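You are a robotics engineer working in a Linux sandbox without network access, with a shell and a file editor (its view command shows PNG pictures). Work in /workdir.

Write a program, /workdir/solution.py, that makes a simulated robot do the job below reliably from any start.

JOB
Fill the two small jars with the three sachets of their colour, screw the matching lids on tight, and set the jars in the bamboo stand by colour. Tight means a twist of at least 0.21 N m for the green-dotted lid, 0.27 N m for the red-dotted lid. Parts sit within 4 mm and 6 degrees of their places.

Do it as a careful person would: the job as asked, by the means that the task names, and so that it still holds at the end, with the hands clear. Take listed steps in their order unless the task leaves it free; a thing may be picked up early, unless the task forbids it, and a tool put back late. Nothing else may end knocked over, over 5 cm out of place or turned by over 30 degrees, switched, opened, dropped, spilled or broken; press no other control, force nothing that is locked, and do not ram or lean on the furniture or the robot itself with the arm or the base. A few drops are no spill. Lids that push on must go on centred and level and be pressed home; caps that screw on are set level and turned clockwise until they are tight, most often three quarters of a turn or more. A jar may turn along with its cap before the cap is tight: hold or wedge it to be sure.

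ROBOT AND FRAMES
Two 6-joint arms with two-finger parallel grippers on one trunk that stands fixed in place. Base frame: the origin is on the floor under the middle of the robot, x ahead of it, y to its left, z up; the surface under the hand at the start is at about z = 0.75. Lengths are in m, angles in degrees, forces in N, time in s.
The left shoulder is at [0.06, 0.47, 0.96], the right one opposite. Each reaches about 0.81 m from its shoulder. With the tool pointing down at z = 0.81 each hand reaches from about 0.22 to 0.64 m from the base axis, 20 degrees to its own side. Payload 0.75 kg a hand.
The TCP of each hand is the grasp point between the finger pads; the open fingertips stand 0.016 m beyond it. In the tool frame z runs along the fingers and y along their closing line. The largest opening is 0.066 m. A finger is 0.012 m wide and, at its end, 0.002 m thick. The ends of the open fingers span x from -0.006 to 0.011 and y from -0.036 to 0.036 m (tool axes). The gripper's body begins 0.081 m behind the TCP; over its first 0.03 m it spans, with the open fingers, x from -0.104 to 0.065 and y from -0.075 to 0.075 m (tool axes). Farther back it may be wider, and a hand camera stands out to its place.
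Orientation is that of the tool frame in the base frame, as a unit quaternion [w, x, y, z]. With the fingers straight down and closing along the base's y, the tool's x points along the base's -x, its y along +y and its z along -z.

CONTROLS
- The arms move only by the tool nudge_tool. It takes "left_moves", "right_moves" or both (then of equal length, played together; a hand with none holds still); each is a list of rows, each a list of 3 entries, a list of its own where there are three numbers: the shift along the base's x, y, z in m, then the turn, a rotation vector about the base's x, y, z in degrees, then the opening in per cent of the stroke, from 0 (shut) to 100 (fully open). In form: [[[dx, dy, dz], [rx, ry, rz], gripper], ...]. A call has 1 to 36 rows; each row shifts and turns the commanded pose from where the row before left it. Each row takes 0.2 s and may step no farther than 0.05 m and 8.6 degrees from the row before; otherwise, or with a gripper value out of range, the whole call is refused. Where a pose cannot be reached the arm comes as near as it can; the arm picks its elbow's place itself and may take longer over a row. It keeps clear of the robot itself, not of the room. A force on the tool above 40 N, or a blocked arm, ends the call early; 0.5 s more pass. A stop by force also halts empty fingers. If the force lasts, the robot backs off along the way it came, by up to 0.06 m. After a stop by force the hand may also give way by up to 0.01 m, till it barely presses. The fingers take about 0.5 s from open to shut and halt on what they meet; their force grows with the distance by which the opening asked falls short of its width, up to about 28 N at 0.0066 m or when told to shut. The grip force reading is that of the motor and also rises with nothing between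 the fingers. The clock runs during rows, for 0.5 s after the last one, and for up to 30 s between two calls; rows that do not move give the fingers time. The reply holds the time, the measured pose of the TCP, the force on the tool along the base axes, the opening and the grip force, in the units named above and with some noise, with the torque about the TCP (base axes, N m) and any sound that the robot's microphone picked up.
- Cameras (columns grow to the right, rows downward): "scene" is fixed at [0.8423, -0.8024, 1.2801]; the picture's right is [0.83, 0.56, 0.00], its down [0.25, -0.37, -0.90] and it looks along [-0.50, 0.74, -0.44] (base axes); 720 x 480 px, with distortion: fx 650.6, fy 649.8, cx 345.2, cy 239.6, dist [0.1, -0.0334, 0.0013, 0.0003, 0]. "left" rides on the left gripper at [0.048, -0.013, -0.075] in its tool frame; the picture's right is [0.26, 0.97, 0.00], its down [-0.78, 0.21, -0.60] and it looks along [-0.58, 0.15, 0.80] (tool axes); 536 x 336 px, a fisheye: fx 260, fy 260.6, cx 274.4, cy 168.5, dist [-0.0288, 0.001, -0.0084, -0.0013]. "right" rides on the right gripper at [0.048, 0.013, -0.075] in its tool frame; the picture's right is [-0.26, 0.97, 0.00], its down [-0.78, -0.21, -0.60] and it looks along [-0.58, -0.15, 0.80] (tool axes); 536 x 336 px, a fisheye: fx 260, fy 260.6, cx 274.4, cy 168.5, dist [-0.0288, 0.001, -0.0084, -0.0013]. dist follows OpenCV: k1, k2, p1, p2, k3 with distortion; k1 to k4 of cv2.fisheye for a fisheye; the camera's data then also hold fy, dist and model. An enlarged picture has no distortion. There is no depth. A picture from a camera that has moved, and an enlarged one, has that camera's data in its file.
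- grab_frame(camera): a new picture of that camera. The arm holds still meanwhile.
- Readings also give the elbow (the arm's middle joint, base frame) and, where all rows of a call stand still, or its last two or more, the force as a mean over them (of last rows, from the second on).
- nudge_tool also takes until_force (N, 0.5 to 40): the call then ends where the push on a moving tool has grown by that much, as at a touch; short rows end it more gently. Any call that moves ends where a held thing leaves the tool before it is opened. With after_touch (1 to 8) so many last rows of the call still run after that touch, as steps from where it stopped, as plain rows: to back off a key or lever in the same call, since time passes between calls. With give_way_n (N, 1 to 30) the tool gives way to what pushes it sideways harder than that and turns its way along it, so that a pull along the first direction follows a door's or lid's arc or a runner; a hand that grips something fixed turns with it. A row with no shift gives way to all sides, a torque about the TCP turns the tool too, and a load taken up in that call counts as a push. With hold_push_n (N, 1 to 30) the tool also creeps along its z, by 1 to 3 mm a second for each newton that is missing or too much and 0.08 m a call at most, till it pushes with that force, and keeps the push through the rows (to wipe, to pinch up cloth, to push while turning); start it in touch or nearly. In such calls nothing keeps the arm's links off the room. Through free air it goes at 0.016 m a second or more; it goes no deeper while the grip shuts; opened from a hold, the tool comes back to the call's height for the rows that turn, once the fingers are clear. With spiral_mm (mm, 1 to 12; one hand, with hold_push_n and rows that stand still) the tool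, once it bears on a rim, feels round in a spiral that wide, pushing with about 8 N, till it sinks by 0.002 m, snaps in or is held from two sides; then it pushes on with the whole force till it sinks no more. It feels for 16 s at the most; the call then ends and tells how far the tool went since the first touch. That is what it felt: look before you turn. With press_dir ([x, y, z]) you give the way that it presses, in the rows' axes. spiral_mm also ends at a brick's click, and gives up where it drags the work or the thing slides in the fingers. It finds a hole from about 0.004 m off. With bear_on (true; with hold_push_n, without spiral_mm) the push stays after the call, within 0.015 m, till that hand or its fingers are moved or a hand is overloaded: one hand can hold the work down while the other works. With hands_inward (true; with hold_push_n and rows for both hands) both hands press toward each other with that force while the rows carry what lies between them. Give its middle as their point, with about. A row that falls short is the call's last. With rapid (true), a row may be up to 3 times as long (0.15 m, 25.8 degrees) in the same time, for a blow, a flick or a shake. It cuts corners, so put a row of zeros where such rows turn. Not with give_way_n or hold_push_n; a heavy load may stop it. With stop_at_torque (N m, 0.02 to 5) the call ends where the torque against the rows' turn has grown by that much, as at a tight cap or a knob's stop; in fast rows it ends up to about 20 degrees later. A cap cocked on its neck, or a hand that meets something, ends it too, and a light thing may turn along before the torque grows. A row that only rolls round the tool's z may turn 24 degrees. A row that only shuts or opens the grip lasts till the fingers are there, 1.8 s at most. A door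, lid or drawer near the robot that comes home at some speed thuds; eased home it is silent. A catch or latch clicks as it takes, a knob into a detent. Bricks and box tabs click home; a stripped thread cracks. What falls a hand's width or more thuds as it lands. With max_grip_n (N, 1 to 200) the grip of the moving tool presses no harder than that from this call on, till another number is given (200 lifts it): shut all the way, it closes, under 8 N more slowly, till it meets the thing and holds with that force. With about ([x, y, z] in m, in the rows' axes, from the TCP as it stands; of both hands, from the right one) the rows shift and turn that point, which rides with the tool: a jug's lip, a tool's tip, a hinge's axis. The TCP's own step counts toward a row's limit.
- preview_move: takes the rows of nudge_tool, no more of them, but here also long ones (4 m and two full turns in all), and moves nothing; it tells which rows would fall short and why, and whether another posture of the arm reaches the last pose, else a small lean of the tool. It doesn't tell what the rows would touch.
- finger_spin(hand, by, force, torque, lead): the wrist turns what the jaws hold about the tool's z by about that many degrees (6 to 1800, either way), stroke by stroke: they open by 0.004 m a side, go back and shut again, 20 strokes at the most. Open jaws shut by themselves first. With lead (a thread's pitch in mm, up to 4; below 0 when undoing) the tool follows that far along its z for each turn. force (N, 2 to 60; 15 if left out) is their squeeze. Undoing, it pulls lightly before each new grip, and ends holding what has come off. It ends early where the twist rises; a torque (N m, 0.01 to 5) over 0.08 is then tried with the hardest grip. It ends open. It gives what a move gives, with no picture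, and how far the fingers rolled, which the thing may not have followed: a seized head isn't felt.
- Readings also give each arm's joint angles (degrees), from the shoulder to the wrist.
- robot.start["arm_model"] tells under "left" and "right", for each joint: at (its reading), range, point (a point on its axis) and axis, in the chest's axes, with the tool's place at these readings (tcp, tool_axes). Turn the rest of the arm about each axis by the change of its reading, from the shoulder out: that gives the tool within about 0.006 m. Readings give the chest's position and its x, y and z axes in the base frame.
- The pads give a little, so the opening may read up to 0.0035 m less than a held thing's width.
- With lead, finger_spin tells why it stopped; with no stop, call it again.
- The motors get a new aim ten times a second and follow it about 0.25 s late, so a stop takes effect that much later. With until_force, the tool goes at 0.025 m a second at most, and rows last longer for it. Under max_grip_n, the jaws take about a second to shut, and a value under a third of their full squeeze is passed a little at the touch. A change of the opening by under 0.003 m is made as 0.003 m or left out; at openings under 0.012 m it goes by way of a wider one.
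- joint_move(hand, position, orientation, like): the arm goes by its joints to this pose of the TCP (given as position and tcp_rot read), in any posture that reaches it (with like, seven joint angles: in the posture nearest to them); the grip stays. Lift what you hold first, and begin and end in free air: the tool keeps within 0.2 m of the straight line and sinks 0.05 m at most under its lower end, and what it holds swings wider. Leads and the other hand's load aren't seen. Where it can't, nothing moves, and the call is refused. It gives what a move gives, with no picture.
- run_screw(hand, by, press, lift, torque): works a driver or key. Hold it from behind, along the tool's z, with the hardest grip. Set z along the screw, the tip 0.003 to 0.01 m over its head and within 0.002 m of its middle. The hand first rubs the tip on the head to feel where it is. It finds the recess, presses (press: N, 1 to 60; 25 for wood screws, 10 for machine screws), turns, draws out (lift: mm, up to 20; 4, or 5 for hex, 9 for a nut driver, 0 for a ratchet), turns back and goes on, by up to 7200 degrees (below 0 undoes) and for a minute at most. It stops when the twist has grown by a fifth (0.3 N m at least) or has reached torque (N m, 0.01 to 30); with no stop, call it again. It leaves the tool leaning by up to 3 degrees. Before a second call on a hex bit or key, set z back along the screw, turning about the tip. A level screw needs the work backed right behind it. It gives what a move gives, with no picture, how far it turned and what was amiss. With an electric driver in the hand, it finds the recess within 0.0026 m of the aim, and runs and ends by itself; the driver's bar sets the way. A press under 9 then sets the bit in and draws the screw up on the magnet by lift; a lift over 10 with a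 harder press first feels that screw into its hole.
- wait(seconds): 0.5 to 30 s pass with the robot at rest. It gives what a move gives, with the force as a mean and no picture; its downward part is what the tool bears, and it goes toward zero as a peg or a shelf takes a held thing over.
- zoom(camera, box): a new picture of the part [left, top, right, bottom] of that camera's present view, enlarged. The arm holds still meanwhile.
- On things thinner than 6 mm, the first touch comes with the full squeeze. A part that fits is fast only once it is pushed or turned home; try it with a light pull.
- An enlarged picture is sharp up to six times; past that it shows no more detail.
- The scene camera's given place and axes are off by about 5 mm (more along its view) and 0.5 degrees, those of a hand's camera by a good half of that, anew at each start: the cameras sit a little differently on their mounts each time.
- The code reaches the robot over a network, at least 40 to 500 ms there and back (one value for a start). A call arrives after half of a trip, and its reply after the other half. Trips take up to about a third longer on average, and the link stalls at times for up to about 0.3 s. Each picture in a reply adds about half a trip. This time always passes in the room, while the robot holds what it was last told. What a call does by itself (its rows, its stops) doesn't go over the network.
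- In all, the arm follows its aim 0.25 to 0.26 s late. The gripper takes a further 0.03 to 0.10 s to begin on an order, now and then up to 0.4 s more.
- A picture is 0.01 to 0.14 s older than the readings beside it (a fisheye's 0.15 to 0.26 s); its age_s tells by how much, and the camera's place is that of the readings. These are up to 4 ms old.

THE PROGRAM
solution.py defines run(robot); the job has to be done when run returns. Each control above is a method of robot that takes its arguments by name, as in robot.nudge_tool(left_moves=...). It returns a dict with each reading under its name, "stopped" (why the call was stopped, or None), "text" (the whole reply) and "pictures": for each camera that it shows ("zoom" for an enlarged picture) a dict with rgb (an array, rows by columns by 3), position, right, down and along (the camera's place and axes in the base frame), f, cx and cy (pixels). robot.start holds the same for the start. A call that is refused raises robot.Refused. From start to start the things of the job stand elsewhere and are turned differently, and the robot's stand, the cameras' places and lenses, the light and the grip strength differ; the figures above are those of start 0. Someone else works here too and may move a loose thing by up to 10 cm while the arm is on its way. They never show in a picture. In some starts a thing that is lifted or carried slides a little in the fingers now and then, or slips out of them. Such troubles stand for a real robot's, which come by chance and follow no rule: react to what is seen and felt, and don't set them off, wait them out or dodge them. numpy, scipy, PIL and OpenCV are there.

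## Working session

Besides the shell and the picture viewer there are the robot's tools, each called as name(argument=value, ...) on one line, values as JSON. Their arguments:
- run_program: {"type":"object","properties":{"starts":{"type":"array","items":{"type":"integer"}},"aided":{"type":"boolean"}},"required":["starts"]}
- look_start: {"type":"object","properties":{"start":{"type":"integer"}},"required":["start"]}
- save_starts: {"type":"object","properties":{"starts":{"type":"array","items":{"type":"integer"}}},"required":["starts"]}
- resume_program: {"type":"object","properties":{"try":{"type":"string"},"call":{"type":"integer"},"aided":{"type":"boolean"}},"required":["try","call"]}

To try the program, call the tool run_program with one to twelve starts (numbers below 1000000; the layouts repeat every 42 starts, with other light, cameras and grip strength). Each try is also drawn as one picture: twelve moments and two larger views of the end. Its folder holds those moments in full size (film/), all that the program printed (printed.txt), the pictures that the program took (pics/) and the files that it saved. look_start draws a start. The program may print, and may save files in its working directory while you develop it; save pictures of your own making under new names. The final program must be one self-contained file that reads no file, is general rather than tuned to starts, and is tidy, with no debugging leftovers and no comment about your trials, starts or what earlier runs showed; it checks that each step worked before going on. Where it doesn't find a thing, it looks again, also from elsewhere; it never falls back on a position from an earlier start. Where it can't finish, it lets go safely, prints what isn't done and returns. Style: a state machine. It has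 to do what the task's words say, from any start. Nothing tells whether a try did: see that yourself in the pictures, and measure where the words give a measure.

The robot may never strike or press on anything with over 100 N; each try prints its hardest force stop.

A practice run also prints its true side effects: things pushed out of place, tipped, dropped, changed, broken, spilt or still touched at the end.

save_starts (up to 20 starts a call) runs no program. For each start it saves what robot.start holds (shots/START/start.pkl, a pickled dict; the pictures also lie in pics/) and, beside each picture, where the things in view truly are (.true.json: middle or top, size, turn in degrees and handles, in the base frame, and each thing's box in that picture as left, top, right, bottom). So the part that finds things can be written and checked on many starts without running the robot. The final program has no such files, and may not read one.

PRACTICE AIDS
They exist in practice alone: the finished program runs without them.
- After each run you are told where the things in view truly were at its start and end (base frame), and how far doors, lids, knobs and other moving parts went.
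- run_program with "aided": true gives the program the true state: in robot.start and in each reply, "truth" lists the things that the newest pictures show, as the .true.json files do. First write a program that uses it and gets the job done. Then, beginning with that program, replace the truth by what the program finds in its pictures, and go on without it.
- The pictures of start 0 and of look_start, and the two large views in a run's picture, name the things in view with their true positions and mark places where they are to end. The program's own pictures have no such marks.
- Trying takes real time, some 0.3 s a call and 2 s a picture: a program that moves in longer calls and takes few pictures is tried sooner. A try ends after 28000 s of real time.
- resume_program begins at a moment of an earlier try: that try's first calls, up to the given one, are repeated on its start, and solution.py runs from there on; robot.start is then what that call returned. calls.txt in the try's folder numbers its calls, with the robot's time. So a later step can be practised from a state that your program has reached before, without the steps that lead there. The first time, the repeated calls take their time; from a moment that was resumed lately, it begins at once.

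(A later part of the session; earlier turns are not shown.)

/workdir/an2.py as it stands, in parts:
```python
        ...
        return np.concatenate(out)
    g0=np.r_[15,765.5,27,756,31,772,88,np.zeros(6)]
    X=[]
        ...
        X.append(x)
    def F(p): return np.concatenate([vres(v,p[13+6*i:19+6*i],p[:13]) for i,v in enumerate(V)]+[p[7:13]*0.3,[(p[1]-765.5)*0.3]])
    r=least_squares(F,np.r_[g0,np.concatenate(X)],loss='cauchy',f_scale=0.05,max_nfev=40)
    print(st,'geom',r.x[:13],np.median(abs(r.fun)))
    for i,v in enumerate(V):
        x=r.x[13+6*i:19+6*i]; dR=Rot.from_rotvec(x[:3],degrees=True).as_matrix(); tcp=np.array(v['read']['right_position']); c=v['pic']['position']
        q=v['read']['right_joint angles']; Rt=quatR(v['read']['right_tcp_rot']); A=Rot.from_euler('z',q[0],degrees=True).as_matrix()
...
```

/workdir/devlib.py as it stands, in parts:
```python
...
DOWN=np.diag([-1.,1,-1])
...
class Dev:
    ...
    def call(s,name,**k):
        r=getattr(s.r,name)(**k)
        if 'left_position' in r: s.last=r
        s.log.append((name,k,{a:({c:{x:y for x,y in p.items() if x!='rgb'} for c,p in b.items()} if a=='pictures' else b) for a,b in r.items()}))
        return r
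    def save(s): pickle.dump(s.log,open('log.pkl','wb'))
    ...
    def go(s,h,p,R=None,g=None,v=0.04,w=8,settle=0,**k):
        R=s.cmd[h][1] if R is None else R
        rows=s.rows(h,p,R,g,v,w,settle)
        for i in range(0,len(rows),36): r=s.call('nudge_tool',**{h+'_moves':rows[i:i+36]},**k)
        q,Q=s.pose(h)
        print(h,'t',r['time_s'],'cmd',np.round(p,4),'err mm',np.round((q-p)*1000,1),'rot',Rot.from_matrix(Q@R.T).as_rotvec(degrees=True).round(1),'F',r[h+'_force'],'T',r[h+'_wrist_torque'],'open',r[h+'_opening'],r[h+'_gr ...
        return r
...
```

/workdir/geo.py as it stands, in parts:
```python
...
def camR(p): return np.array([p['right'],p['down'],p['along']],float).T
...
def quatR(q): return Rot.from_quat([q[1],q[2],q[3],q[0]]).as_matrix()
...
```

```bash
cd /workdir; cat >> geo.py <<'E'
def fk(model,q,chest=(0,0,0.96)):
    """tool pose for 7 joint angles"""
    R=np.eye(3); t=np.zeros(3); fr=[]
    for a,p,q0,qi in zip(model['axis'],model['point'],model['at'],q):
        a=np.array(a); p=np.array(p)
        fr.append((R@a,R@p+t+chest))
        if not a.any(): continue
        Q=Rot.from_rotvec(a/np.linalg.norm(a)*np.radians(qi-q0)).as_matrix()
        t=R@(p-Q@p)+t; R=R@Q
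    return R@np.array(model['tcp'])+t+chest, R@np.array(model['tool_axes']).T, fr
E
sed -i 's/g0=np.r_\[15,765.5,27,756,31,772,88/g0=np.r_[15,765.5,26,756,30.5,772,96/; s/\[p\[7:13\]\*0.3,\[(p\[1\]-765.5)\*0.3\]\]/[np.repeat(p[7:13]*0.03,100),np.repeat((p[1]-765.5)*0.03,100)]/' an2.py
python3 - <<'E'
s=open('/workdir/an2.py').read()
s=s[:s.index("    for i,v in enumerate(V):\n        x=r.x")]+'''    model=pickle.load(open(f'shots/{st}/start.pkl','rb'))['arm_model']['right']
    obs=[]
    for i,v in enumerate(V):
        x=r.x[13+6*i:19+6*i]; obs.append((v,Rot.from_rotvec(x[:3],degrees=True).as_matrix()@camR(v['pic']),v['pic']['position']+x[3:]/1000))
    def G(p):
        out=[]
        for v,R,o in obs:
            q=np.array(v['read']['right_joint angles']); p0,R0,_=fk(model,q); dq=np.r_[p[:2],0,p[2:6]]; p1,R1,_=fk(model,q+dq)
            Rc=R1@Rot.from_rotvec(p[6:9],degrees=True).as_matrix()@R0.T@camR(v['pic']); oc=p1+R1@(R0.T@(v['pic']['position']-p0)+p[9:12]/1000)
            A=Rot.from_euler('z',q[0],degrees=True).as_matrix()
            e=Rot.from_matrix(R@Rc.T).as_rotvec(degrees=True)
            out.append(np.r_[e@A*5,((o-oc)*1000+np.cross(np.radians(e),p1-oc)*1000)@A])
        return np.r_[np.concatenate(out),p[:6]*0.1,p[6:9]*2,p[9:12]*0.2]
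    s=least_squares(G,np.zeros(12)); print(' offsets',s.x[:6],'mount',s.x[6:])
    for (v,R,o),e in zip(obs,s.fun[:-12].reshape(-1,6)): print('   ',e[:3]/5,e[3:],v['read']['right_force'],v['read']['right_wrist_torque'])
'''
open('/workdir/an2.py','w').write(s)
E
python3 an2.py
```

```text
2 geom [ 14.97 765.5   25.91 756.34  30.7  773.37  93.97   0.13  -0.15   0.08   0.11  -0.1   -0.17] 0.021298421893850908
 offsets [ 1.36 -0.04 -0.36 -2.84 -0.08  0.13] mount [-0.43  0.12 -0.    1.32  0.93  0.49]
    [ 0.31  0.38 -0.01] [ 1.32 -1.64 -0.5 ] [8.3, 5.9, 4.2] [-0.23, 0.25, 0.02]
    [-0.19 -0.31  0.04] [-1.42  0.78  0.04] [-4.5, -2.5, -7.2] [0.15, -0.31, -0.04]
    [0.11 0.02 0.  ] [-0.19 -0.87 -0.39] [8.0, 5.0, 4.0] [-0.24, 0.25, -0.02]
    [ 0.19  0.16 -0.03] [ 0.41 -0.11  0.22] [10.1, 7.5, 1.9] [-0.21, 0.28, 0.02]
    [-0.14 -0.1   0.02] [-0.26  0.7  -0.29] [2.7, 2.8, -1.6] [0.0, -0.1, -0.01]
    [ 0.1   0.24 -0.02] [ 0.91 -0.13  1.32] [-3.6, -4.7, -5.4] [0.27, -0.25, -0.04]
    [ 0.2  -0.03 -0.12] [-0.08 -0.8  -0.58] [-11.5, -5.9, -3.4] [0.07, -0.37, 0.03]
    [-0.03  0.11  0.02] [ 0.01  0.89 -0.1 ] [7.9, 8.2, 0.7] [-0.24, 0.24, -0.07]
    [-0.06 -0.2   0.05] [-0.21  0.12 -0.2 ] [-10.4, -7.7, -4.0] [0.17, -0.31, -0.04]
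    [-0.43  0.04  0.  ] [-0.07  1.54 -0.07] [10.8, 8.0, 2.0] [-0.07, 0.3, -0.05]
    [ 0.11 -0.05  0.01] [ 0.49 -0.45  0.32] [-9.0, -7.6, -2.2] [-0.24, 0.24, 0.11]
    [-0.22 -0.25  0.02] [-1.19  0.36  0.01] [0.4, 0.3, -6.8] [0.23, -0.2, -0.03]
4 geom [ 15.01 765.5   25.86 756.97  30.18 773.28  93.82   0.06   0.43  -0.16   0.01  -0.01  -0.28] 0.020088557964299467
 offsets [-0.57  0.92 -0.88 -0.12  1.23 -3.48] mount [-0.16 -0.12 -0.01  2.1   0.45 -0.52]
    [-0.34 -0.02  0.03] [-0.12  1.7  -0.44] [11.2, 10.1, 1.9] [0.2, -0.29, -0.03]
    [ 0.13 -0.03 -0.07] [ 0.23 -0.43  0.67] [-0.3, -0.9, -8.1] [0.23, -0.26, 0.0]
    [-0.22  0.01  0.  ] [ 0.16  1.12 -0.42] [11.1, 10.0, 5.0] [-0.27, 0.25, -0.04]
    [-0.05 -0.06 -0.01] [-0.22 -0.09 -0.57] [10.2, 10.7, 1.1] [-0.25, 0.25, 0.01]
    [-0.11 -0.08  0.02] [-0.34  0.22 -0.2 ] [5.9, 7.0, 0.3] [-0.27, 0.18, 0.0]
    [ 0.1  -0.02  0.04] [-0.08 -0.18  0.69] [-2.0, -2.1, -5.0] [0.18, -0.06, -0.08]
    [0.2  0.21 0.03] [ 0.62 -0.65  0.31] [-12.2, -7.4, -4.6] [0.13, -0.33, 0.01]
    [-0.02 -0.19  0.01] [-0.09 -1.06 -1.35] [6.1, 10.0, 2.3] [-0.31, 0.21, -0.05]
    [-0.07  0.05 -0.02] [0.21 0.22 0.46] [-10.4, -9.4, -4.2] [0.2, -0.31, -0.03]
    [0.02 0.14 0.03] [ 0.05 -0.17 -0.04] [11.2, 9.5, 2.8] [-0.16, 0.3, -0.04]
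    [ 0.2  -0.04 -0.04] [-0.42 -0.25  0.07] [-9.1, -10.4, -2.3] [-0.27, 0.24, 0.11]
    [ 0.15  0.02 -0.02] [ 0.57 -0.74  0.7 ] [-0.3, 0.5, -8.3] [0.26, -0.25, -0.02]
11 geom [ 14.98 765.5   25.92 756.46  30.45 773.08  93.96   0.86   0.45  -0.13   0.06  -0.25  -0.06] 0.025880827332602448
 offsets [ 0.67 -0.36  0.2  -1.24 -0.6  -2.64] mount [-0.    0.08 -0.    3.45  0.38 -2.86]
    [-0.03 -0.03  0.03] [-0.81 -0.21 -0.52] [10.0, 8.2, 4.0] [-0.2, 0.18, 0.03]
    [ 0.15 -0.02 -0.06] [-0.26 -1.01  0.45] [-0.2, 0.7, -7.4] [0.11, -0.26, 0.0]
    [-0.11 -0.    0.03] [-0.49  0.22 -0.5 ] [9.7, 6.7, 3.5] [-0.21, 0.18, -0.02]
    [-0.06  0.12 -0.02] [ 0.33  0.65 -0.03] [11.8, 8.2, 0.9] [-0.22, 0.14, 0.05]
    [-0.04 -0.11  0.02] [-0.24  0.28  0.3 ] [0.4, 2.1, -5.2] [0.13, -0.22, -0.03]
    [0.03 0.01 0.02] [0.33 0.27 0.3 ] [-4.3, -2.6, -4.6] [0.1, -0.04, -0.04]
    [-0.08 -0.04  0.02] [ 0.04  0.04 -0.53] [-12.9, -6.3, -4.2] [0.06, -0.28, 0.03]
    [-0.21  0.02  0.03] [ 0.36  1.31 -0.06] [8.1, 8.8, 3.4] [-0.2, 0.24, -0.06]
    [ 0.01  0.02 -0.03] [ 0.52  0.06 -0.18] [-10.0, -8.1, -4.1] [0.11, -0.25, -0.03]
    [ 0.19  0.26 -0.04] [ 0.42 -0.6   0.19] [12.2, 8.7, 1.6] [-0.09, 0.26, -0.07]
    [ 0.08 -0.1  -0.01] [ 0.19 -0.06  0.15] [-9.5, -7.9, -2.1] [-0.2, 0.18, 0.1]
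    [ 0.01 -0.13 -0.07] [-0.56 -0.25  0.23] [-0.6, -0.1, -7.6] [0.19, -0.18, -0.03]
```

```bash
cd /workdir
cat >> geo.py <<'E'
J6=[0,1,3,4,5,6]
def jac(model,q):
    p,R,fr=fk(model,q); return np.array([np.r_[np.cross(fr[j][0],p-fr[j][1]),fr[j][0]] for j in J6]).T
def ik(model,p,R,q):
    q=np.array(q,float)
    for _ in range(20):
        p0,R0,_=fk(model,q); e=np.r_[p-p0,Rot.from_matrix(R@R0.T).as_rotvec()]
        if np.abs(e).max()<1e-7: break
        q[J6]+=np.degrees(np.linalg.solve(jac(model,q),e))
    return q
E
cat > an3.py <<'E'
from geo import *
import sys
np.set_printoptions(suppress=True,linewidth=220,precision=2)
def series(run,st,h):
    S=pickle.load(open(f'shots/{st}/start.pkl','rb')); m=S['arm_model'][h]
    p=np.array(S[h+'_position']); R=quatR(S[h+'_tcp_rot']); out=[]
    for name,k,r in pickle.load(open(run+'/log.pkl','rb')):
        if h+'_position' not in r: continue
        for row in k.get(h+'_moves',[]): p=p+row[0]; R=Rot.from_rotvec(row[1],degrees=True).as_matrix()@R
        q=np.array(r[h+'_joint angles']); pr=np.array(r[h+'_position']); Rr=quatR(r[h+'_tcp_rot'])
        qc=ik(m,p,R,q); qr=ik(m,pr,Rr,q)
        tau=jac(m,q).T@np.r_[r[h+'_force'],r[h+'_wrist_torque']]
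        out.append((r['time_s'],qr[J6],qc[J6],tau,(fk(m,q)[0]-pr)*1000,h+'_moves' in k))
    return out
if __name__=='__main__':
  for st in (2,4):
    for t,qr,qc,tau,d,mv in series(f'runs/004_start{st}',st,'right'):
        print(qr.round(0),'lag',qc-qr,'tau',tau,'fk',d.round(1))
E
python3 an3.py
```

```text
[50.  8. 75.  0. 98. 50.] lag [ 0.03 -0.07  0.07 -0.09 -0.08  0.02] tau [ 0.42 -0.4  -0.87  0.15 -0.39  0.03] fk [ 0.  -0.2  0.2]
[34.  8. 88.  0. 84. 34.] lag [ 0.05 -0.67  0.38 -0.14 -0.32  0.06] tau [ 0.08 -0.74 -3.27 -0.01 -1.69 -0.02] fk [-0.3  0.2 -0.2]
[34.  8. 81.  0. 92. 34.] lag [ 0.08 -0.97  0.21 -0.17 -0.09  0.08] tau [0.15 2.02 2.8  0.04 0.66 0.04] fk [-0.3 -0.4  0.1]
[34.  8. 88.  0. 85. 34.] lag [ 0.1  -0.54  0.74 -0.17 -0.64 -0.  ] tau [-0.18 -0.67 -3.01 -0.13 -1.53  0.02] fk [-0.1 -0.2 -0.1]
[ 40.   1. 109.   0.  71.  40.] lag [ 0.36 -0.42  0.08 -0.16 -0.73  0.3 ] tau [-0.23 -0.33 -3.96 -0.12 -2.15 -0.02] fk [ 0.1  0.3 -0. ]
[ 40.   1. 109.   1.  71.  -1.] lag [ 0.58 -0.28 -0.28 -0.94 -0.23  1.02] tau [ 0.13  0.46 -0.8   0.03 -0.85  0.01] fk [0.  0.  0.1]
[ 40.   1. 109.   1.  72. -40.] lag [ 0.57 -0.25  0.02 -0.84 -1.04  0.54] tau [-0.48  1.49  2.87 -0.21  0.76  0.03] fk [-0.1  0.3 -0.1]
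[27. 12. 90.  2. 92.  6.] lag [ 0.3   0.94 -0.69 -0.22  0.03  0.76] tau [ 0.09  0.58  3.79 -0.17  1.96 -0.02] fk [-0.  -0.2 -0.2]
[ 51. -16. 125. -12.  55.  36.] lag [ 0.51 -0.08  0.22 -0.79 -0.7   0.94] tau [ 0.02  0.34 -3.13 -0.24 -1.84  0.02] fk [ 0.3 -0.   0.1]
[39. 13. 89.  4. 88. 18.] lag [ 0.38  0.89 -0.54 -0.43  0.01  0.18] tau [ 0.31  0.89  4.01 -0.04  2.07  0.03] fk [-0.1  0.1  0.3]
[32.  8. 97.  3. 86. 12.] lag [ 0.15 -0.8   0.26 -0.7  -0.57  0.06] tau [ 0.19 -0.19 -3.86  0.37 -2.26  0.04] fk [-0.4  0.3 -0. ]
[36.  9. 94.  9. 81. 64.] lag [ 0.21  1.02 -0.84  0.24 -0.24 -0.  ] tau [ 0.13  0.91  4.06 -0.4   2.65 -0.05] fk [-0.1 -0.1  0.1]
[34.  8. 90.  0. 84. 35.] lag [ 0.13 -0.94 -0.84 -0.44  0.14 -0.16] tau [-0.02  2.4   1.57  0.08 -0.44  0.03] fk [ 0.2 -0.  -0.2]
[ 16. -20. 112.   0.  88.  16.] lag [ 0.33 -0.93  1.34 -0.47 -0.39  0.57] tau [ 0.03 -0.15 -3.36  0.01 -2.36  0.01] fk [-0.2 -0.2 -0. ]
[ 16. -20. 112.   1.  88.  15.] lag [ 0.66 -0.66  1.07 -0.5  -0.51  0.79] tau [ 0.42  0.2  -2.55  0.32 -2.1   0.01] fk [0.1 0.4 0. ]
[ 16. -20. 112.   1.  88.  15.] lag [ 0.71 -0.62  1.02 -0.53 -0.6   0.85] tau [ 0.04  0.1  -1.95  0.05 -1.56  0.03] fk [-0.1  0.   0. ]
[ 16. -20. 112.   1.  88.  15.] lag [ 0.73 -0.54  0.95 -0.53 -0.62  0.86] tau [ 0.03  0.34 -1.76 -0.02 -1.57 -0.  ] fk [0.3 0.2 0. ]
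[ 16. -20. 112.   1.  88.  15.] lag [ 0.69 -0.47  0.89 -0.53 -0.63  0.82] tau [-0.02  0.17 -1.5  -0.03 -1.2  -0.  ] fk [-0.2 -0.1 -0. ]
[41. 11. 86.  0. 83. 41.] lag [ 0.06 -0.03  0.06 -0.16 -0.04  0.08] tau [-0.04  0.28  0.78 -0.07  0.27  0.01] fk [-0.1 -0.1  0.1]
[41. 10. 87.  0. 84. 41.] lag [-0.09 -1.45  0.5  -0.05  0.38 -0.08] tau [ 0.04 -0.33 -4.44 -0.   -3.36  0.03] fk [ 0.   0.1 -0.2]
[41.  9. 80.  0. 92. 41.] lag [-0.14 -1.59  0.    0.02  0.04 -0.14] tau [-0.19  2.84  2.2  -0.09 -0.22  0.  ] fk [ 0.2  0.  -0.2]
[41.  9. 87.  0. 85. 41.] lag [-0.05 -1.23  0.65 -0.02 -0.32 -0.16] tau [ 0.04 -0.83 -4.57  0.   -2.6   0.04] fk [ 0.1 -0.4  0.1]
[ 47.   4. 106.  -0.  72.  47.] lag [ 0.21 -1.04  0.6   0.05 -0.46  0.19] tau [-0.08 -0.09 -4.37 -0.04 -2.59 -0.01] fk [-0.  -0.3  0.3]
[ 47.   3. 106.   1.  72.   7.] lag [ 0.3  -0.84  0.3  -0.61 -0.58  0.48] tau [ 0.12  0.18 -2.5   0.03 -1.5   0.  ] fk [-0.1  0.4  0.3]
[ 47.   3. 106.   1.  72. -33.] lag [ 0.47 -0.69  0.24 -1.05 -1.05  0.5 ] tau [-0.06  1.61  2.08  0.09  0.38  0.07] fk [0.4 0.1 0.3]
[33. 12. 90.  4. 92. 13.] lag [ 0.2   0.8  -0.27 -0.27 -0.08  0.65] tau [ 0.39  1.    4.44 -0.06  2.19 -0.01] fk [-0.2  0.1 -0.3]
[ 60. -12. 121. -15.  57.  46.] lag [ 0.42 -0.47  0.59 -0.66 -0.84  0.93] tau [ 0.35 -0.15 -3.74 -0.26 -1.98 -0.03] fk [0.  0.5 0.4]
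[45. 14. 87.  4. 88. 25.] lag [ 0.09  0.82 -0.68 -0.14  0.07 -0.  ] tau [ 0.47  0.99  4.3  -0.03  2.27  0.01] fk [ 0.2 -0.3 -0.1]
[39.  9. 96.  4. 86. 18.] lag [ 0.16 -1.25  0.57 -0.47 -0.67  0.03] tau [-0.1  -0.45 -4.37  0.23 -2.44  0.05] fk [ 0.1  0.3 -0. ]
[43. 10. 92.  9. 81. 71.] lag [-0.15  0.59 -0.22  0.74 -0.76 -0.27] tau [-0.04  0.96  4.6  -0.51  3.07 -0.05] fk [-0.1 -0.  -0.2]
[41. 10. 88.  0. 85. 42.] lag [-0.11 -1.59 -0.07 -0.22 -0.13 -0.43] tau [ 0.21  2.97  2.03  0.14 -0.43  0.02] fk [-0.2  0.2 -0. ]
[ 16. -20. 112.   0.  88.  16.] lag [ 0.19 -0.75  1.18 -0.39 -0.56  0.32] tau [-0.18 -0.18 -3.83 -0.16 -2.63  0.03] fk [-0.1  0.5 -0.1]
[ 16. -20. 112.   1.  88.  16.] lag [ 0.49 -0.58  1.   -0.53 -0.63  0.39] tau [ 0.18 -0.09 -3.22  0.12 -2.31  0.04] fk [-0.2 -0.  -0.1]
[ 16. -20. 112.   1.  88.  16.] lag [ 0.5  -0.42  0.81 -0.53 -0.6   0.41] tau [ 0.18  0.03 -2.32  0.13 -1.74  0.03] fk [0.1 0.1 0.1]
[ 16. -20. 112.   1.  88.  16.] lag [ 0.55 -0.41  0.8  -0.57 -0.71  0.45] tau [-0.02  0.25 -2.13 -0.02 -1.72  0.04] fk [ 0.3 -0.2  0.1]
[ 16. -20. 112.   1.  88.  16.] lag [ 0.58 -0.36  0.78 -0.57 -0.73  0.48] tau [ 0.31  0.52 -1.52  0.23 -1.52  0.01] fk [ 0.  -0.1 -0.1]
```

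```bash
cd /workdir; cat > body.py <<'E'
def run(robot):
    D=Dev(robot)
    import io,contextlib
    try:
      with open('out.txt','w') as f, contextlib.redirect_stdout(f):
        P=np.array([0.38,-0.2,1.0])
        D.go('right',P+[0,0,0.05],DOWN); D.go('right',P,DOWN)
        for i in range(4): D.go('right',P,DOWN)
        for i in range(3):
            r=D.call('wait',seconds=3); print('wait',(np.array(r['right_position'])-P)*1000,r['right_force'])
        for ax in (2,0,1):
            for s in [1]*6+[-1]*12+[1]*6:
                P=P.copy(); P[ax]+=0.002*s; D.go('right',P,DOWN)
    finally: D.save()
E
cat devlib.py body.py > solution.py
```

```text
(no output)
```

run_program(starts=[2])

```text
start 2: the program ran to its end; ended at 89 s after 81 calls; force stops 0; side effects: none; picture: runs/005_start2/film.png
truly, at the start (base frame, m): bamboo jar stand middle [0.472, -0.125, 0.762], turned 147.0 degrees; small jar middle [0.501, -0.362, 0.817], turned 7.0 degrees; slim tea sachet middle [0.362, 0.201, 0.816], turned -85.0 degrees; slim tea sachet middle [0.371, 0.09, 0.816], turned -85.0 degrees; slim tea sachet middle [0.41, 0.149, 0.816], turned -85.0 degrees; small jar middle [0.495, -0.266, 0.817], turned 0.0 degrees; slim tea sachet middle [0.367, 0.146, 0.816], turned -85.0 degrees; slim tea sachet middle [0.406, 0.205, 0.816], turned -85.0 degrees; slim tea sachet middle [0.415, 0.094, 0.816], turned -85.0 degrees; green-dotted lid middle [0.345, -0.265, 0.758], turned -90.0 degrees; red-dotted lid middle [0.337, -0.35, 0.758], turned -96.0 degrees; sachet rack middle [0.389, 0.147, 0.775], turned -85.0 degrees; kitchen scale tare button middle [0.557, 0.04, 0.769], slid to -0.0 (shut 0.0, open 0.002); kitchen scale middle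 [0.64, 0.1, 0.759], turned -87.0 degrees
truly, at the end (base frame, m): bamboo jar stand middle [0.472, -0.125, 0.762], turned 147.0 degrees; small jar middle [0.501, -0.362, 0.817], turned 7.0 degrees; slim tea sachet middle [0.362, 0.201, 0.816], turned -85.0 degrees; slim tea sachet middle [0.371, 0.09, 0.816], turned -85.0 degrees; slim tea sachet middle [0.41, 0.149, 0.816], turned -85.0 degrees; small jar middle [0.495, -0.266, 0.817], turned 0.0 degrees; slim tea sachet middle [0.367, 0.146, 0.816], turned -85.0 degrees; slim tea sachet middle [0.406, 0.205, 0.816], turned -85.0 degrees; slim tea sachet middle [0.415, 0.094, 0.816], turned -85.0 degrees; green-dotted lid middle [0.345, -0.265, 0.758], turned -90.0 degrees; red-dotted lid middle [0.337, -0.35, 0.758], turned -96.0 degrees; sachet rack middle [0.389, 0.147, 0.775], turned -85.0 degrees; cereal bowl middle [0.63, -0.33, 0.784], turned -90.0 degrees; kitchen scale tare button middle [0.557, 0.04, 0.769], slid to -0.0 (shut 0.0, open 0.002); kitchen scale middle [0.64, 0.1, 0.759], turned -87.0 degrees
truly, parts that move: kitchen scale tare button slides from 0 (shut) to 2 (open) mm: -0 at the start, -0 to -0 on the way, -0 at the end
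```

```bash
cd /workdir; d=$(ls -d runs/* | tail -1); echo $d; sed 's/ T \[.*//; s/right t//' $d/out.txt | awk 'NR<=58'
```

```text
runs/005_start2
 1.3 cmd [ 0.38 -0.2   1.05] err mm [-4.2  1.3  6.4] rot [ 0.3 -0.2  0.1] F [1.6, 0.9, 5.8]
 2.4 cmd [ 0.38 -0.2   1.  ] err mm [-3.  -0.7  6.9] rot [ 0.5 -0.5  0.1] F [1.1, 1.3, 5.4]
 3.4 cmd [ 0.38 -0.2   1.  ] err mm [-2.9 -0.9  5.7] rot [ 0.5 -0.5  0.1] F [0.7, 1.3, 4.3]
 4.4 cmd [ 0.38 -0.2   1.  ] err mm [-2.9 -1.   5.4] rot [ 0.5 -0.5  0.1] F [-0.5, 0.5, 3.5]
 5.4 cmd [ 0.38 -0.2   1.  ] err mm [-3.  -1.1  5.2] rot [ 0.3 -0.5  0.1] F [-0.6, -0.6, 3.8]
 6.4 cmd [ 0.38 -0.2   1.  ] err mm [-3.1 -1.1  4.8] rot [ 0.5 -0.3  0.1] F [-0.6, 0.3, 3.6]
wait [-3.2 -1.3  4.2] [-1.8, -0.9, 1.5]
wait [-3.3 -1.5  3.7] [-1.3, -1.4, 2.2]
wait [-3.3 -1.5  3.2] [-2.2, -1.0, 1.6]
 18.7 cmd [ 0.38  -0.2    1.002] err mm [-3.3 -1.5  1.2] rot [ 0.3 -0.2  0.1] F [-4.4, -4.4, -2.9]
 19.6 cmd [ 0.38  -0.2    1.004] err mm [-3.2 -1.4  0.4] rot [ 0.2 -0.1  0.1] F [-9.2, -6.6, -5.0]
 20.7 cmd [ 0.38  -0.2    1.006] err mm [-3.4 -1.7 -0.1] rot [0.1 0.  0.1] F [-8.7, -6.9, -5.2]
 21.7 cmd [ 0.38  -0.2    1.008] err mm [-2.7 -1.4  0.3] rot [ 0.2 -0.1  0.1] F [-9.5, -7.1, -6.1]
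 22.6 cmd [ 0.38 -0.2   1.01] err mm [-2.6 -1.4  0.2] rot [0.2 0.  0.1] F [-8.7, -6.3, -5.0]
 23.6 cmd [ 0.38  -0.2    1.012] err mm [-2.7 -1.5 -0.1] rot [0.1 0.  0.1] F [-8.9, -6.1, -5.2]
 24.6 cmd [ 0.38 -0.2   1.01] err mm [-2.5 -1.4  2.1] rot [0.1 0.  0.1] F [-4.2, -2.9, -1.7]
 25.6 cmd [ 0.38  -0.2    1.008] err mm [-1.9 -1.   4. ] rot [ 0.2 -0.1  0.1] F [-0.4, 0.5, 2.5]
 26.6 cmd [ 0.38  -0.2    1.006] err mm [-1.4 -0.3  5.8] rot [ 0.3 -0.2  0.1] F [-0.9, -0.2, 2.9]
 27.5 cmd [ 0.38  -0.2    1.004] err mm [-0.9 -0.3  5.9] rot [ 0.5 -0.3  0.1] F [1.9, 1.5, 6.1]
 28.5 cmd [ 0.38  -0.2    1.002] err mm [-0.6 -0.2  6.3] rot [ 0.6 -0.5  0.1] F [1.8, 1.2, 5.9]
 29.5 cmd [ 0.38 -0.2   1.  ] err mm [-0.8 -0.4  6.3] rot [ 0.5 -0.5  0.1] F [1.3, 0.9, 5.0]
 30.5 cmd [ 0.38  -0.2    0.998] err mm [-1.5 -0.6  5.3] rot [ 0.5 -0.3  0. ] F [2.1, 1.2, 4.8]
 31.4 cmd [ 0.38  -0.2    0.996] err mm [-1.4 -0.7  5.4] rot [ 0.5 -0.3  0. ] F [1.6, 2.3, 5.3]
 32.4 cmd [ 0.38  -0.2    0.994] err mm [-1.2 -0.5  5.7] rot [ 0.5 -0.5  0. ] F [1.3, 2.1, 5.4]
 33.4 cmd [ 0.38  -0.2    0.992] err mm [-1.1 -0.4  6.8] rot [ 0.6 -0.5  0. ] F [1.5, 1.4, 5.3]
 34.4 cmd [ 0.38 -0.2   0.99] err mm [-1.6 -1.   5.8] rot [ 0.5 -0.3  0. ] F [2.3, 1.5, 6.2]
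 35.4 cmd [ 0.38  -0.2    0.988] err mm [-1.9 -1.1  5.8] rot [ 0.5 -0.3  0. ] F [0.6, 1.5, 5.1]
 36.4 cmd [ 0.38 -0.2   0.99] err mm [-1.9 -1.2  3.4] rot [ 0.5 -0.3  0. ] F [-1.9, -0.6, 2.0]
 37.4 cmd [ 0.38  -0.2    0.992] err mm [-2.4 -1.8  1.4] rot [ 0.3 -0.2  0. ] F [-6.1, -4.7, -2.3]
 38.3 cmd [ 0.38  -0.2    0.994] err mm [-2.7 -2.   0.4] rot [0.2 0.  0. ] F [-9.0, -6.8, -5.2]
 39.3 cmd [ 0.38  -0.2    0.996] err mm [-2.8 -2.1 -1.2] rot [0.1 0.  0. ] F [-7.9, -6.1, -6.2]
 40.3 cmd [ 0.38  -0.2    0.998] err mm [-2.2 -1.8 -0.2] rot [0.2 0.  0. ] F [-8.9, -7.3, -3.9]
 41.3 cmd [ 0.38 -0.2   1.  ] err mm [-2.7 -2.2 -1.8] rot [0.  0.1 0. ] F [-8.3, -6.1, -4.9]
 42.3 cmd [ 0.382 -0.2    1.   ] err mm [-3.6 -1.3  0.6] rot [ 0.2 -0.1  0. ] F [-9.2, -7.4, -5.1]
 43.3 cmd [ 0.384 -0.2    1.   ] err mm [-3.3 -1.7  2.2] rot [ 0.3 -0.2  0.1] F [-10.0, -7.8, -5.6]
 44.3 cmd [ 0.386 -0.2    1.   ] err mm [-2.6 -2.4  1.8] rot [ 0.3 -0.2  0.1] F [-10.7, -8.1, -4.6]
 45.2 cmd [ 0.388 -0.2    1.   ] err mm [-4.2 -2.5  1.6] rot [ 0.3 -0.2  0.1] F [-10.9, -8.0, -3.6]
 46.2 cmd [ 0.39 -0.2   1.  ] err mm [-3.5 -1.7  1.4] rot [ 0.3 -0.2  0.1] F [-10.8, -7.7, -5.2]
 47.2 cmd [ 0.392 -0.2    1.   ] err mm [-3.8 -1.7  2. ] rot [ 0.3 -0.2  0.1] F [-11.2, -7.5, -5.2]
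 48.2 cmd [ 0.39 -0.2   1.  ] err mm [-1.7 -1.6  2.1] rot [ 0.3 -0.2  0.1] F [-4.9, -4.0, -0.7]
 49.2 cmd [ 0.388 -0.2    1.   ] err mm [ 0.2 -1.5  2.1] rot [ 0.3 -0.2  0.1] F [2.7, 1.2, 2.0]
 50.2 cmd [ 0.386 -0.2    1.   ] err mm [ 1.3 -1.   1.8] rot [ 0.3 -0.2  0.1] F [3.5, 3.6, 2.0]
 51.2 cmd [ 0.384 -0.2    1.   ] err mm [ 0.7 -1.5 -1.3] rot [-0.1  0.3  0.1] F [7.2, 4.7, 3.8]
 52.2 cmd [ 0.382 -0.2    1.   ] err mm [ 0.3 -0.9 -2.9] rot [-0.3  0.5  0.1] F [8.2, 6.7, 4.3]
 53.2 cmd [ 0.38 -0.2   1.  ] err mm [ 1.1 -1.2 -5.4] rot [-0.3  0.7  0.1] F [8.9, 6.5, 3.7]
 54.2 cmd [ 0.378 -0.2    1.   ] err mm [ 0.3 -1.5 -8.2] rot [-0.7  1.1  0.1] F [12.1, 8.7, 2.2]
 55.1 cmd [ 0.376 -0.2    1.   ] err mm [ 0.8 -1.5 -8.1] rot [-0.8  1.1  0.1] F [12.2, 9.7, 3.6]
 56.1 cmd [ 0.374 -0.2    1.   ] err mm [ 0.7 -1.3 -7.6] rot [-0.8  1.1  0.1] F [12.0, 9.7, 2.4]
 57.1 cmd [ 0.372 -0.2    1.   ] err mm [ 1.2 -1.5 -8.2] rot [-0.8  1.1  0.1] F [12.6, 8.8, 2.4]
 58.1 cmd [ 0.37 -0.2   1.  ] err mm [ 1.  -1.9 -7.4] rot [-0.8  1.1  0.1] F [11.7, 10.7, 1.8]
 59.1 cmd [ 0.368 -0.2    1.   ] err mm [ 1.6 -1.5 -7.6] rot [-0.8  1.   0.1] F [11.8, 9.5, 3.0]
 60.1 cmd [ 0.37 -0.2   1.  ] err mm [-0.5 -1.6 -7.5] rot [-0.8  1.   0.1] F [7.4, 6.7, 0.5]
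 61.1 cmd [ 0.372 -0.2    1.   ] err mm [-2.5 -1.5 -7.4] rot [-0.7  1.   0.1] F [1.6, 1.9, -3.1]
 62.0 cmd [ 0.374 -0.2    1.   ] err mm [-2.4 -1.3 -4.9] rot [-0.3  0.7  0.1] F [-4.8, -2.7, -4.5]
 63.0 cmd [ 0.376 -0.2    1.   ] err mm [-3.2 -2.  -4.2] rot [-0.3  0.6  0.1] F [-6.6, -3.6, -4.5]
 64.0 cmd [ 0.378 -0.2    1.   ] err mm [-2.8 -1.2 -0.6] rot [0.  0.1 0.1] F [-8.0, -5.8, -5.5]
 65.0 cmd [ 0.38 -0.2   1.  ] err mm [-2.4 -1.3  1.3] rot [ 0.3 -0.1  0.1] F [-9.2, -7.4, -3.8]
 66.0 cmd [ 0.38  -0.198  1.   ] err mm [-1.7 -2.8  2.2] rot [ 0.3 -0.2  0.1] F [-8.6, -9.2, -5.6]
```

```bash
cd /workdir; pip list 2>/dev/null | head -30; python3 -c "import matplotlib" ; python3 - <<'E'
from an3 import *
S=series('runs/005_start2',2,'right')
for i in range(1,len(S)):
    t,qr,qc,tau,d,mv=S[i]
    if i>8 and i<82: print('%2d'%i,'dq',np.round(qr-S[i-1][1],2)[[0,1,2,4,5]],'lag',np.round(qc-qr,2),'tau',tau.round(1)[[0,1,2,4]])
E
```

```text
 9 dq [-0.  0. -0.  0.  0.] lag [-0.08  0.97 -1.13 -0.12  0.55  0.05] tau [-0.2  0.6  2.   0.9]
10 dq [ 0.01  0.1  -0.38  0.43  0.01] lag [-0.09  0.81 -1.06 -0.1   0.48  0.04] tau [0.3 1.3 3.9 1.9]
11 dq [-0.01  0.01 -0.3   0.45 -0.  ] lag [-0.08  0.76 -1.09 -0.09  0.4   0.04] tau [0.2 1.3 3.9 1.9]
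12 dq [-0.04 -0.02 -0.43  0.29 -0.04] lag [-0.04  0.74 -0.98 -0.1   0.47  0.08] tau [0.3 1.6 4.2 2. ]
13 dq [-0.04  0.03 -0.41  0.47 -0.05] lag [ 0.    0.67 -0.89 -0.18  0.37  0.13] tau [0.3 1.2 3.6 1.8]
14 dq [ 0.04 -0.01 -0.31  0.4   0.05] lag [-0.04  0.64 -0.91 -0.09  0.35  0.08] tau [0.4 1.3 3.7 1.8]
15 dq [-0.01  0.04 -0.09  0.05 -0.01] lag [-0.03  0.64 -0.49 -0.09 -0.07  0.09] tau [0.2 0.5 1.7 1.1]
16 dq [-0.02  0.03 -0.03 -0.17 -0.02] lag [-0.01  0.65 -0.14 -0.1  -0.27  0.11] tau [ 0.3 -0.7 -0.4  0.3]
17 dq [ 0.02  0.06 -0.04 -0.18  0.02] lag [-0.04  0.64  0.22 -0.12 -0.46  0.09] tau [ 0.2 -0.9 -0.3  0.6]
18 dq [-0.05  0.    0.36 -0.53 -0.05] lag [ 0.01  0.68  0.18 -0.13 -0.3   0.14] tau [-0.  -2.1 -2.1 -0.2]
19 dq [-0.02 -0.02  0.33 -0.48 -0.03] lag [ 0.04  0.75  0.16 -0.14 -0.19  0.17] tau [-0.1 -2.  -1.9 -0.1]
20 dq [ 0.04  0.04  0.33 -0.29  0.05] lag [-0.    0.76  0.15 -0.06 -0.26  0.12] tau [-0.1 -1.7 -1.6 -0. ]
21 dq [ 0.01  0.    0.57 -0.49  0.11] lag [-0.01  0.81 -0.12 -0.13 -0.14  0.01] tau [-0.2 -1.6 -1.7 -0.2]
22 dq [-0.02  0.05  0.29 -0.35 -0.02] lag [ 0.01  0.81 -0.1  -0.13 -0.15  0.03] tau [ 0.2 -1.7 -1.9 -0.2]
23 dq [ 0.04  0.04  0.27 -0.4   0.05] lag [-0.03  0.83 -0.07 -0.06 -0.11 -0.02] tau [ 0.3 -1.8 -1.8 -0.1]
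24 dq [-0.04  0.    0.17 -0.25 -0.05] lag [ 0.01  0.89  0.06 -0.14 -0.23  0.03] tau [ 0.  -1.7 -1.7 -0. ]
25 dq [-0.01  0.05  0.51 -0.4  -0.01] lag [ 0.03  0.91 -0.16 -0.13 -0.19  0.05] tau [-0.1 -2.1 -2.2 -0.2]
26 dq [ 0.02  0.01  0.38 -0.38  0.02] lag [ 0.01  0.97 -0.24 -0.13 -0.17  0.03] tau [ 0.3 -1.7 -1.5  0.1]
27 dq [-0.01  0.    0.08 -0.08 -0.01] lag [ 0.02  0.9  -0.61 -0.13  0.27  0.04] tau [ 0.3 -0.9 -0.2  0.3]
28 dq [-0.01 -0.04  0.05  0.15 -0.01] lag [ 0.03  0.88 -0.96 -0.12  0.48  0.05] tau [0.1 0.4 2.3 1.2]
29 dq [-0.02  0.07 -0.29  0.47 -0.03] lag [ 0.06  0.75 -0.98 -0.18  0.38  0.08] tau [0.2 1.4 4.  1.9]
30 dq [ 0.04  0.01 -0.09  0.16  0.06] lag [ 0.01  0.68 -1.19 -0.09  0.58  0.03] tau [0.2 1.9 3.9 1.6]
31 dq [-0.06 -0.01 -0.56  0.5  -0.08] lag [ 0.08  0.64 -0.94 -0.18  0.44  0.11] tau [0.1 0.8 3.6 1.9]
32 dq [ 0.05  0.02 -0.11  0.32  0.07] lag [ 0.03  0.56 -1.13 -0.07  0.49  0.04] tau [0.3 1.3 3.6 1.7]
33 dq [-0.02 -0.01 -0.45  0.14 -0.02] lag [-0.13  0.87 -1.1  -0.1   0.47 -0.12] tau [0.1 1.3 4.  2. ]
34 dq [-0.25  0.14 -0.5   0.2  -0.37] lag [-0.05  1.02 -1.02 -0.12  0.39  0.08] tau [0.2 1.5 4.4 2.2]
35 dq [-0.31  0.32 -0.38  0.06 -0.31] lag [ 0.08  1.   -1.06 -0.12  0.46  0.21] tau [0.2 1.  4.2 2.3]
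36 dq [-0.05  0.05 -0.04 -0.02 -0.05] lag [-0.04  1.24 -1.46 -0.12  0.61  0.09] tau [0.3 0.7 4.  2.4]
37 dq [-0.15  0.51 -0.68  0.17 -0.15] lag [-0.06  1.04 -1.21 -0.12  0.57  0.07] tau [0.3 1.3 4.4 2.3]
38 dq [-0.15  0.24 -0.46  0.22 -0.15] lag [-0.09  1.1  -1.19 -0.12  0.48  0.04] tau [0.5 1.3 4.4 2.3]
39 dq [ 0.    0.02 -0.05  0.03  0.  ] lag [ 0.08  0.77 -0.7  -0.12  0.32  0.21] tau [ 0.  -0.1  1.6  1.1]
40 dq [ 0.02 -0.    0.   -0.    0.02] lag [ 0.23  0.47 -0.27 -0.12  0.19  0.36] tau [-0.3 -0.7 -1.2 -0.5]
41 dq [ 0.13 -0.07  0.15 -0.09  0.13] lag [ 0.27  0.24  0.   -0.12  0.15  0.4 ] tau [ 0.2 -0.7 -1.9 -1.1]
42 dq [0.17 0.12 0.42 0.19 0.17] lag [ 0.28 -0.18  0.01 -0.13 -0.16  0.41] tau [-0.4 -0.9 -2.8 -1.4]
43 dq [ 0.32 -0.08  0.43 -0.11  0.33] lag [ 0.13 -0.4   0.   -0.03 -0.18  0.25] tau [-0.1 -1.  -3.5 -1.7]
44 dq [ 0.   -0.03  0.52 -0.32 -0.02] lag [ 0.31 -0.67 -0.1  -0.18  0.02  0.45] tau [-0.3 -0.8 -3.4 -1.9]
45 dq [0.2  0.02 0.52 0.03 0.19] lag [ 0.28 -0.98 -0.21 -0.21 -0.13  0.43] tau [-0.5 -0.  -3.9 -2.6]
46 dq [ 0.17 -0.17  0.23  0.02  0.19] lag [ 0.29 -1.1  -0.03 -0.13 -0.27  0.42] tau [-0.2 -0.6 -4.6 -2.7]
47 dq [ 0.21 -0.3   0.32 -0.03  0.21] lag [ 0.26 -1.09  0.05 -0.13 -0.35  0.4 ] tau [-0.2 -0.2 -4.2 -2.7]
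48 dq [ 0.11 -0.22  0.43 -0.21  0.11] lag [ 0.33 -1.16  0.03 -0.13 -0.26  0.47] tau [-0.6 -0.2 -4.2 -2.7]
49 dq [ 0.16 -0.39  0.4  -0.01  0.15] lag [ 0.36 -1.05  0.03 -0.14 -0.37  0.49] tau [ 0.2  0.1 -4.1 -2.8]
50 dq [ 0.2  -0.2   0.32 -0.21  0.21] lag [ 0.34 -1.14  0.1  -0.07 -0.27  0.46] tau [-0.2 -0.4 -4.3 -2.7]
51 dq [-0.   -0.03  0.02  0.01 -0.  ] lag [ 0.16 -0.82 -0.32 -0.07 -0.17  0.28] tau [ 0.1  0.4 -2.4 -1.7]
52 dq [-0.03 -0.04  0.04 -0.07 -0.04] lag [ 0.   -0.49 -0.75 -0.15  0.02  0.14] tau [ 0.1  1.5  0.4 -0.4]
53 dq [-0.19 -0.07 -0.39 -0.02 -0.19] lag [ 0.01 -0.13 -0.77 -0.19  0.15  0.15] tau [0.4 1.5 2.5 0.9]
54 dq [-0.15  0.01 -0.15  0.05 -0.13] lag [-0.02  0.15 -1.03 -0.11  0.22  0.11] tau [0.6 1.5 3.  1.4]
55 dq [-0.11 -0.04 -0.65  0.11 -0.11] lag [-0.09  0.48 -0.79 -0.07  0.22  0.04] tau [0.3 1.5 3.7 1.6]
56 dq [-0.28  0.02 -0.4  -0.02 -0.3 ] lag [ 0.01  0.76 -0.81 -0.19  0.36  0.16] tau [0.1 0.8 3.7 2. ]
57 dq [ 0.03  0.08 -0.29  0.12  0.04] lag [ 0.2   0.92 -0.87 -0.12  0.35  0.33] tau [-0.6  1.5  4.3  2.2]
58 dq [ 0.12  0.25 -0.3   0.04  0.12] lag [ 0.28  0.92 -0.93 -0.12  0.41  0.41] tau [-0.4  1.   3.8  2. ]
59 dq [ 0.26  0.37 -0.5   0.13  0.26] lag [ 0.22  0.8  -0.79 -0.11  0.38  0.35] tau [-0.   1.3  4.4  2.4]
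60 dq [ 0.16  0.   -0.06  0.06  0.16] lag [ 0.27  1.05 -1.09 -0.11  0.43  0.4 ] tau [-0.2  0.9  4.1  2.3]
61 dq [ 0.23  0.38 -0.58  0.2   0.23] lag [ 0.24  0.93 -0.88 -0.11  0.35  0.37] tau [-0.5  0.7  3.9  2.3]
62 dq [ 0.18  0.21 -0.21 -0.01  0.18] lag [ 0.26  0.97 -1.04 -0.11  0.47  0.39] tau [-0.3  0.7  3.5  2.1]
63 dq [ 0.04  0.02 -0.03  0.01  0.04] lag [ 0.02  0.69 -0.64 -0.11  0.35  0.15] tau [ 0.  -0.8 -0.2  0.2]
64 dq [-0.14 -0.01  0.04 -0.02 -0.14] lag [-0.05  0.45 -0.31 -0.11  0.26  0.08] tau [ 0.2 -0.8 -0.5  0. ]
65 dq [-0.18  0.11  0.05  0.16 -0.18] lag [-0.07  0.08  0.   -0.09 -0.01  0.05] tau [-0.1 -1.1 -2.6 -1.3]
66 dq [-0.11  0.01  0.49 -0.01 -0.1 ] lag [-0.17 -0.19 -0.12 -0.05 -0.1  -0.05] tau [ 0.5 -0.6 -2.4 -1.4]
67 dq [-0.26 -0.03  0.1   0.02 -0.27] lag [-0.12 -0.4   0.13 -0.12 -0.22  0.01] tau [ 0.1 -0.9 -3.  -1.5]
68 dq [-0.2  -0.05  0.34 -0.06 -0.18] lag [-0.13 -0.61  0.14 -0.02 -0.27 -0.01] tau [ 0.1 -0.6 -3.4 -2. ]
69 dq [-0.29 -0.03  0.59 -0.22 -0.31] lag [-0.05 -0.82 -0.11 -0.15 -0.15  0.09] tau [ 0.3 -0.4 -3.7 -2.3]
70 dq [-0.11 -0.04  0.33 -0.13 -0.11] lag [-0.15 -1.03 -0.09 -0.13 -0.12 -0.02] tau [ 0.2  0.1 -4.  -2.7]
71 dq [-0.19 -0.15  0.33 -0.11 -0.17] lag [-0.18 -1.12 -0.07 -0.04 -0.11 -0.06] tau [ 0.1 -0.2 -4.3 -2.8]
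72 dq [-0.36 -0.29  0.43 -0.12 -0.38] lag [-0.03 -1.08 -0.16 -0.19 -0.08  0.11] tau [ 0.2 -0.1 -3.9 -2.6]
73 dq [-0.2  -0.16  0.15  0.01 -0.2 ] lag [-0.05 -1.16  0.03 -0.19 -0.19  0.09] tau [ 0.2 -0.2 -4.4 -2.8]
74 dq [-0.15 -0.16  0.28 -0.12 -0.15] lag [-0.12 -1.24  0.08 -0.19 -0.16  0.03] tau [ 0.   0.3 -3.8 -2.7]
75 dq [-0.01 -0.09  0.05 -0.05  0.01] lag [ 0.11 -0.91 -0.31 -0.11 -0.02  0.24] tau [-0.4  0.6 -2.3 -1.8]
76 dq [ 0.12 -0.03  0.03  0.    0.12] lag [ 0.2  -0.63 -0.67 -0.12  0.07  0.33] tau [-0.   1.2  0.5 -0.2]
77 dq [ 0.21 -0.05 -0.03 -0.08  0.21] lag [ 0.2  -0.34 -0.98 -0.14  0.25  0.33] tau [-0.1  2.   2.5  0.7]
78 dq [ 0.19 -0.02 -0.36  0.06  0.18] lag [ 0.22 -0.08 -0.96 -0.17  0.28  0.36] tau [-0.2  2.   3.   1. ]
79 dq [ 0.26 -0.01 -0.34  0.01  0.28] lag [ 0.17  0.17 -0.96 -0.04  0.37  0.3 ] tau [0.1 1.2 2.3 0.9]
80 dq [ 0.15  0.04 -0.5   0.22  0.14] lag [ 0.23  0.38 -0.81 -0.15  0.25  0.37] tau [0.  1.5 3.4 1.5]Traceback (most recent call last):
  File "<string>", line 1, in <module>
    import matplotlib
ModuleNotFoundError: No module named 'matplotlib'
```

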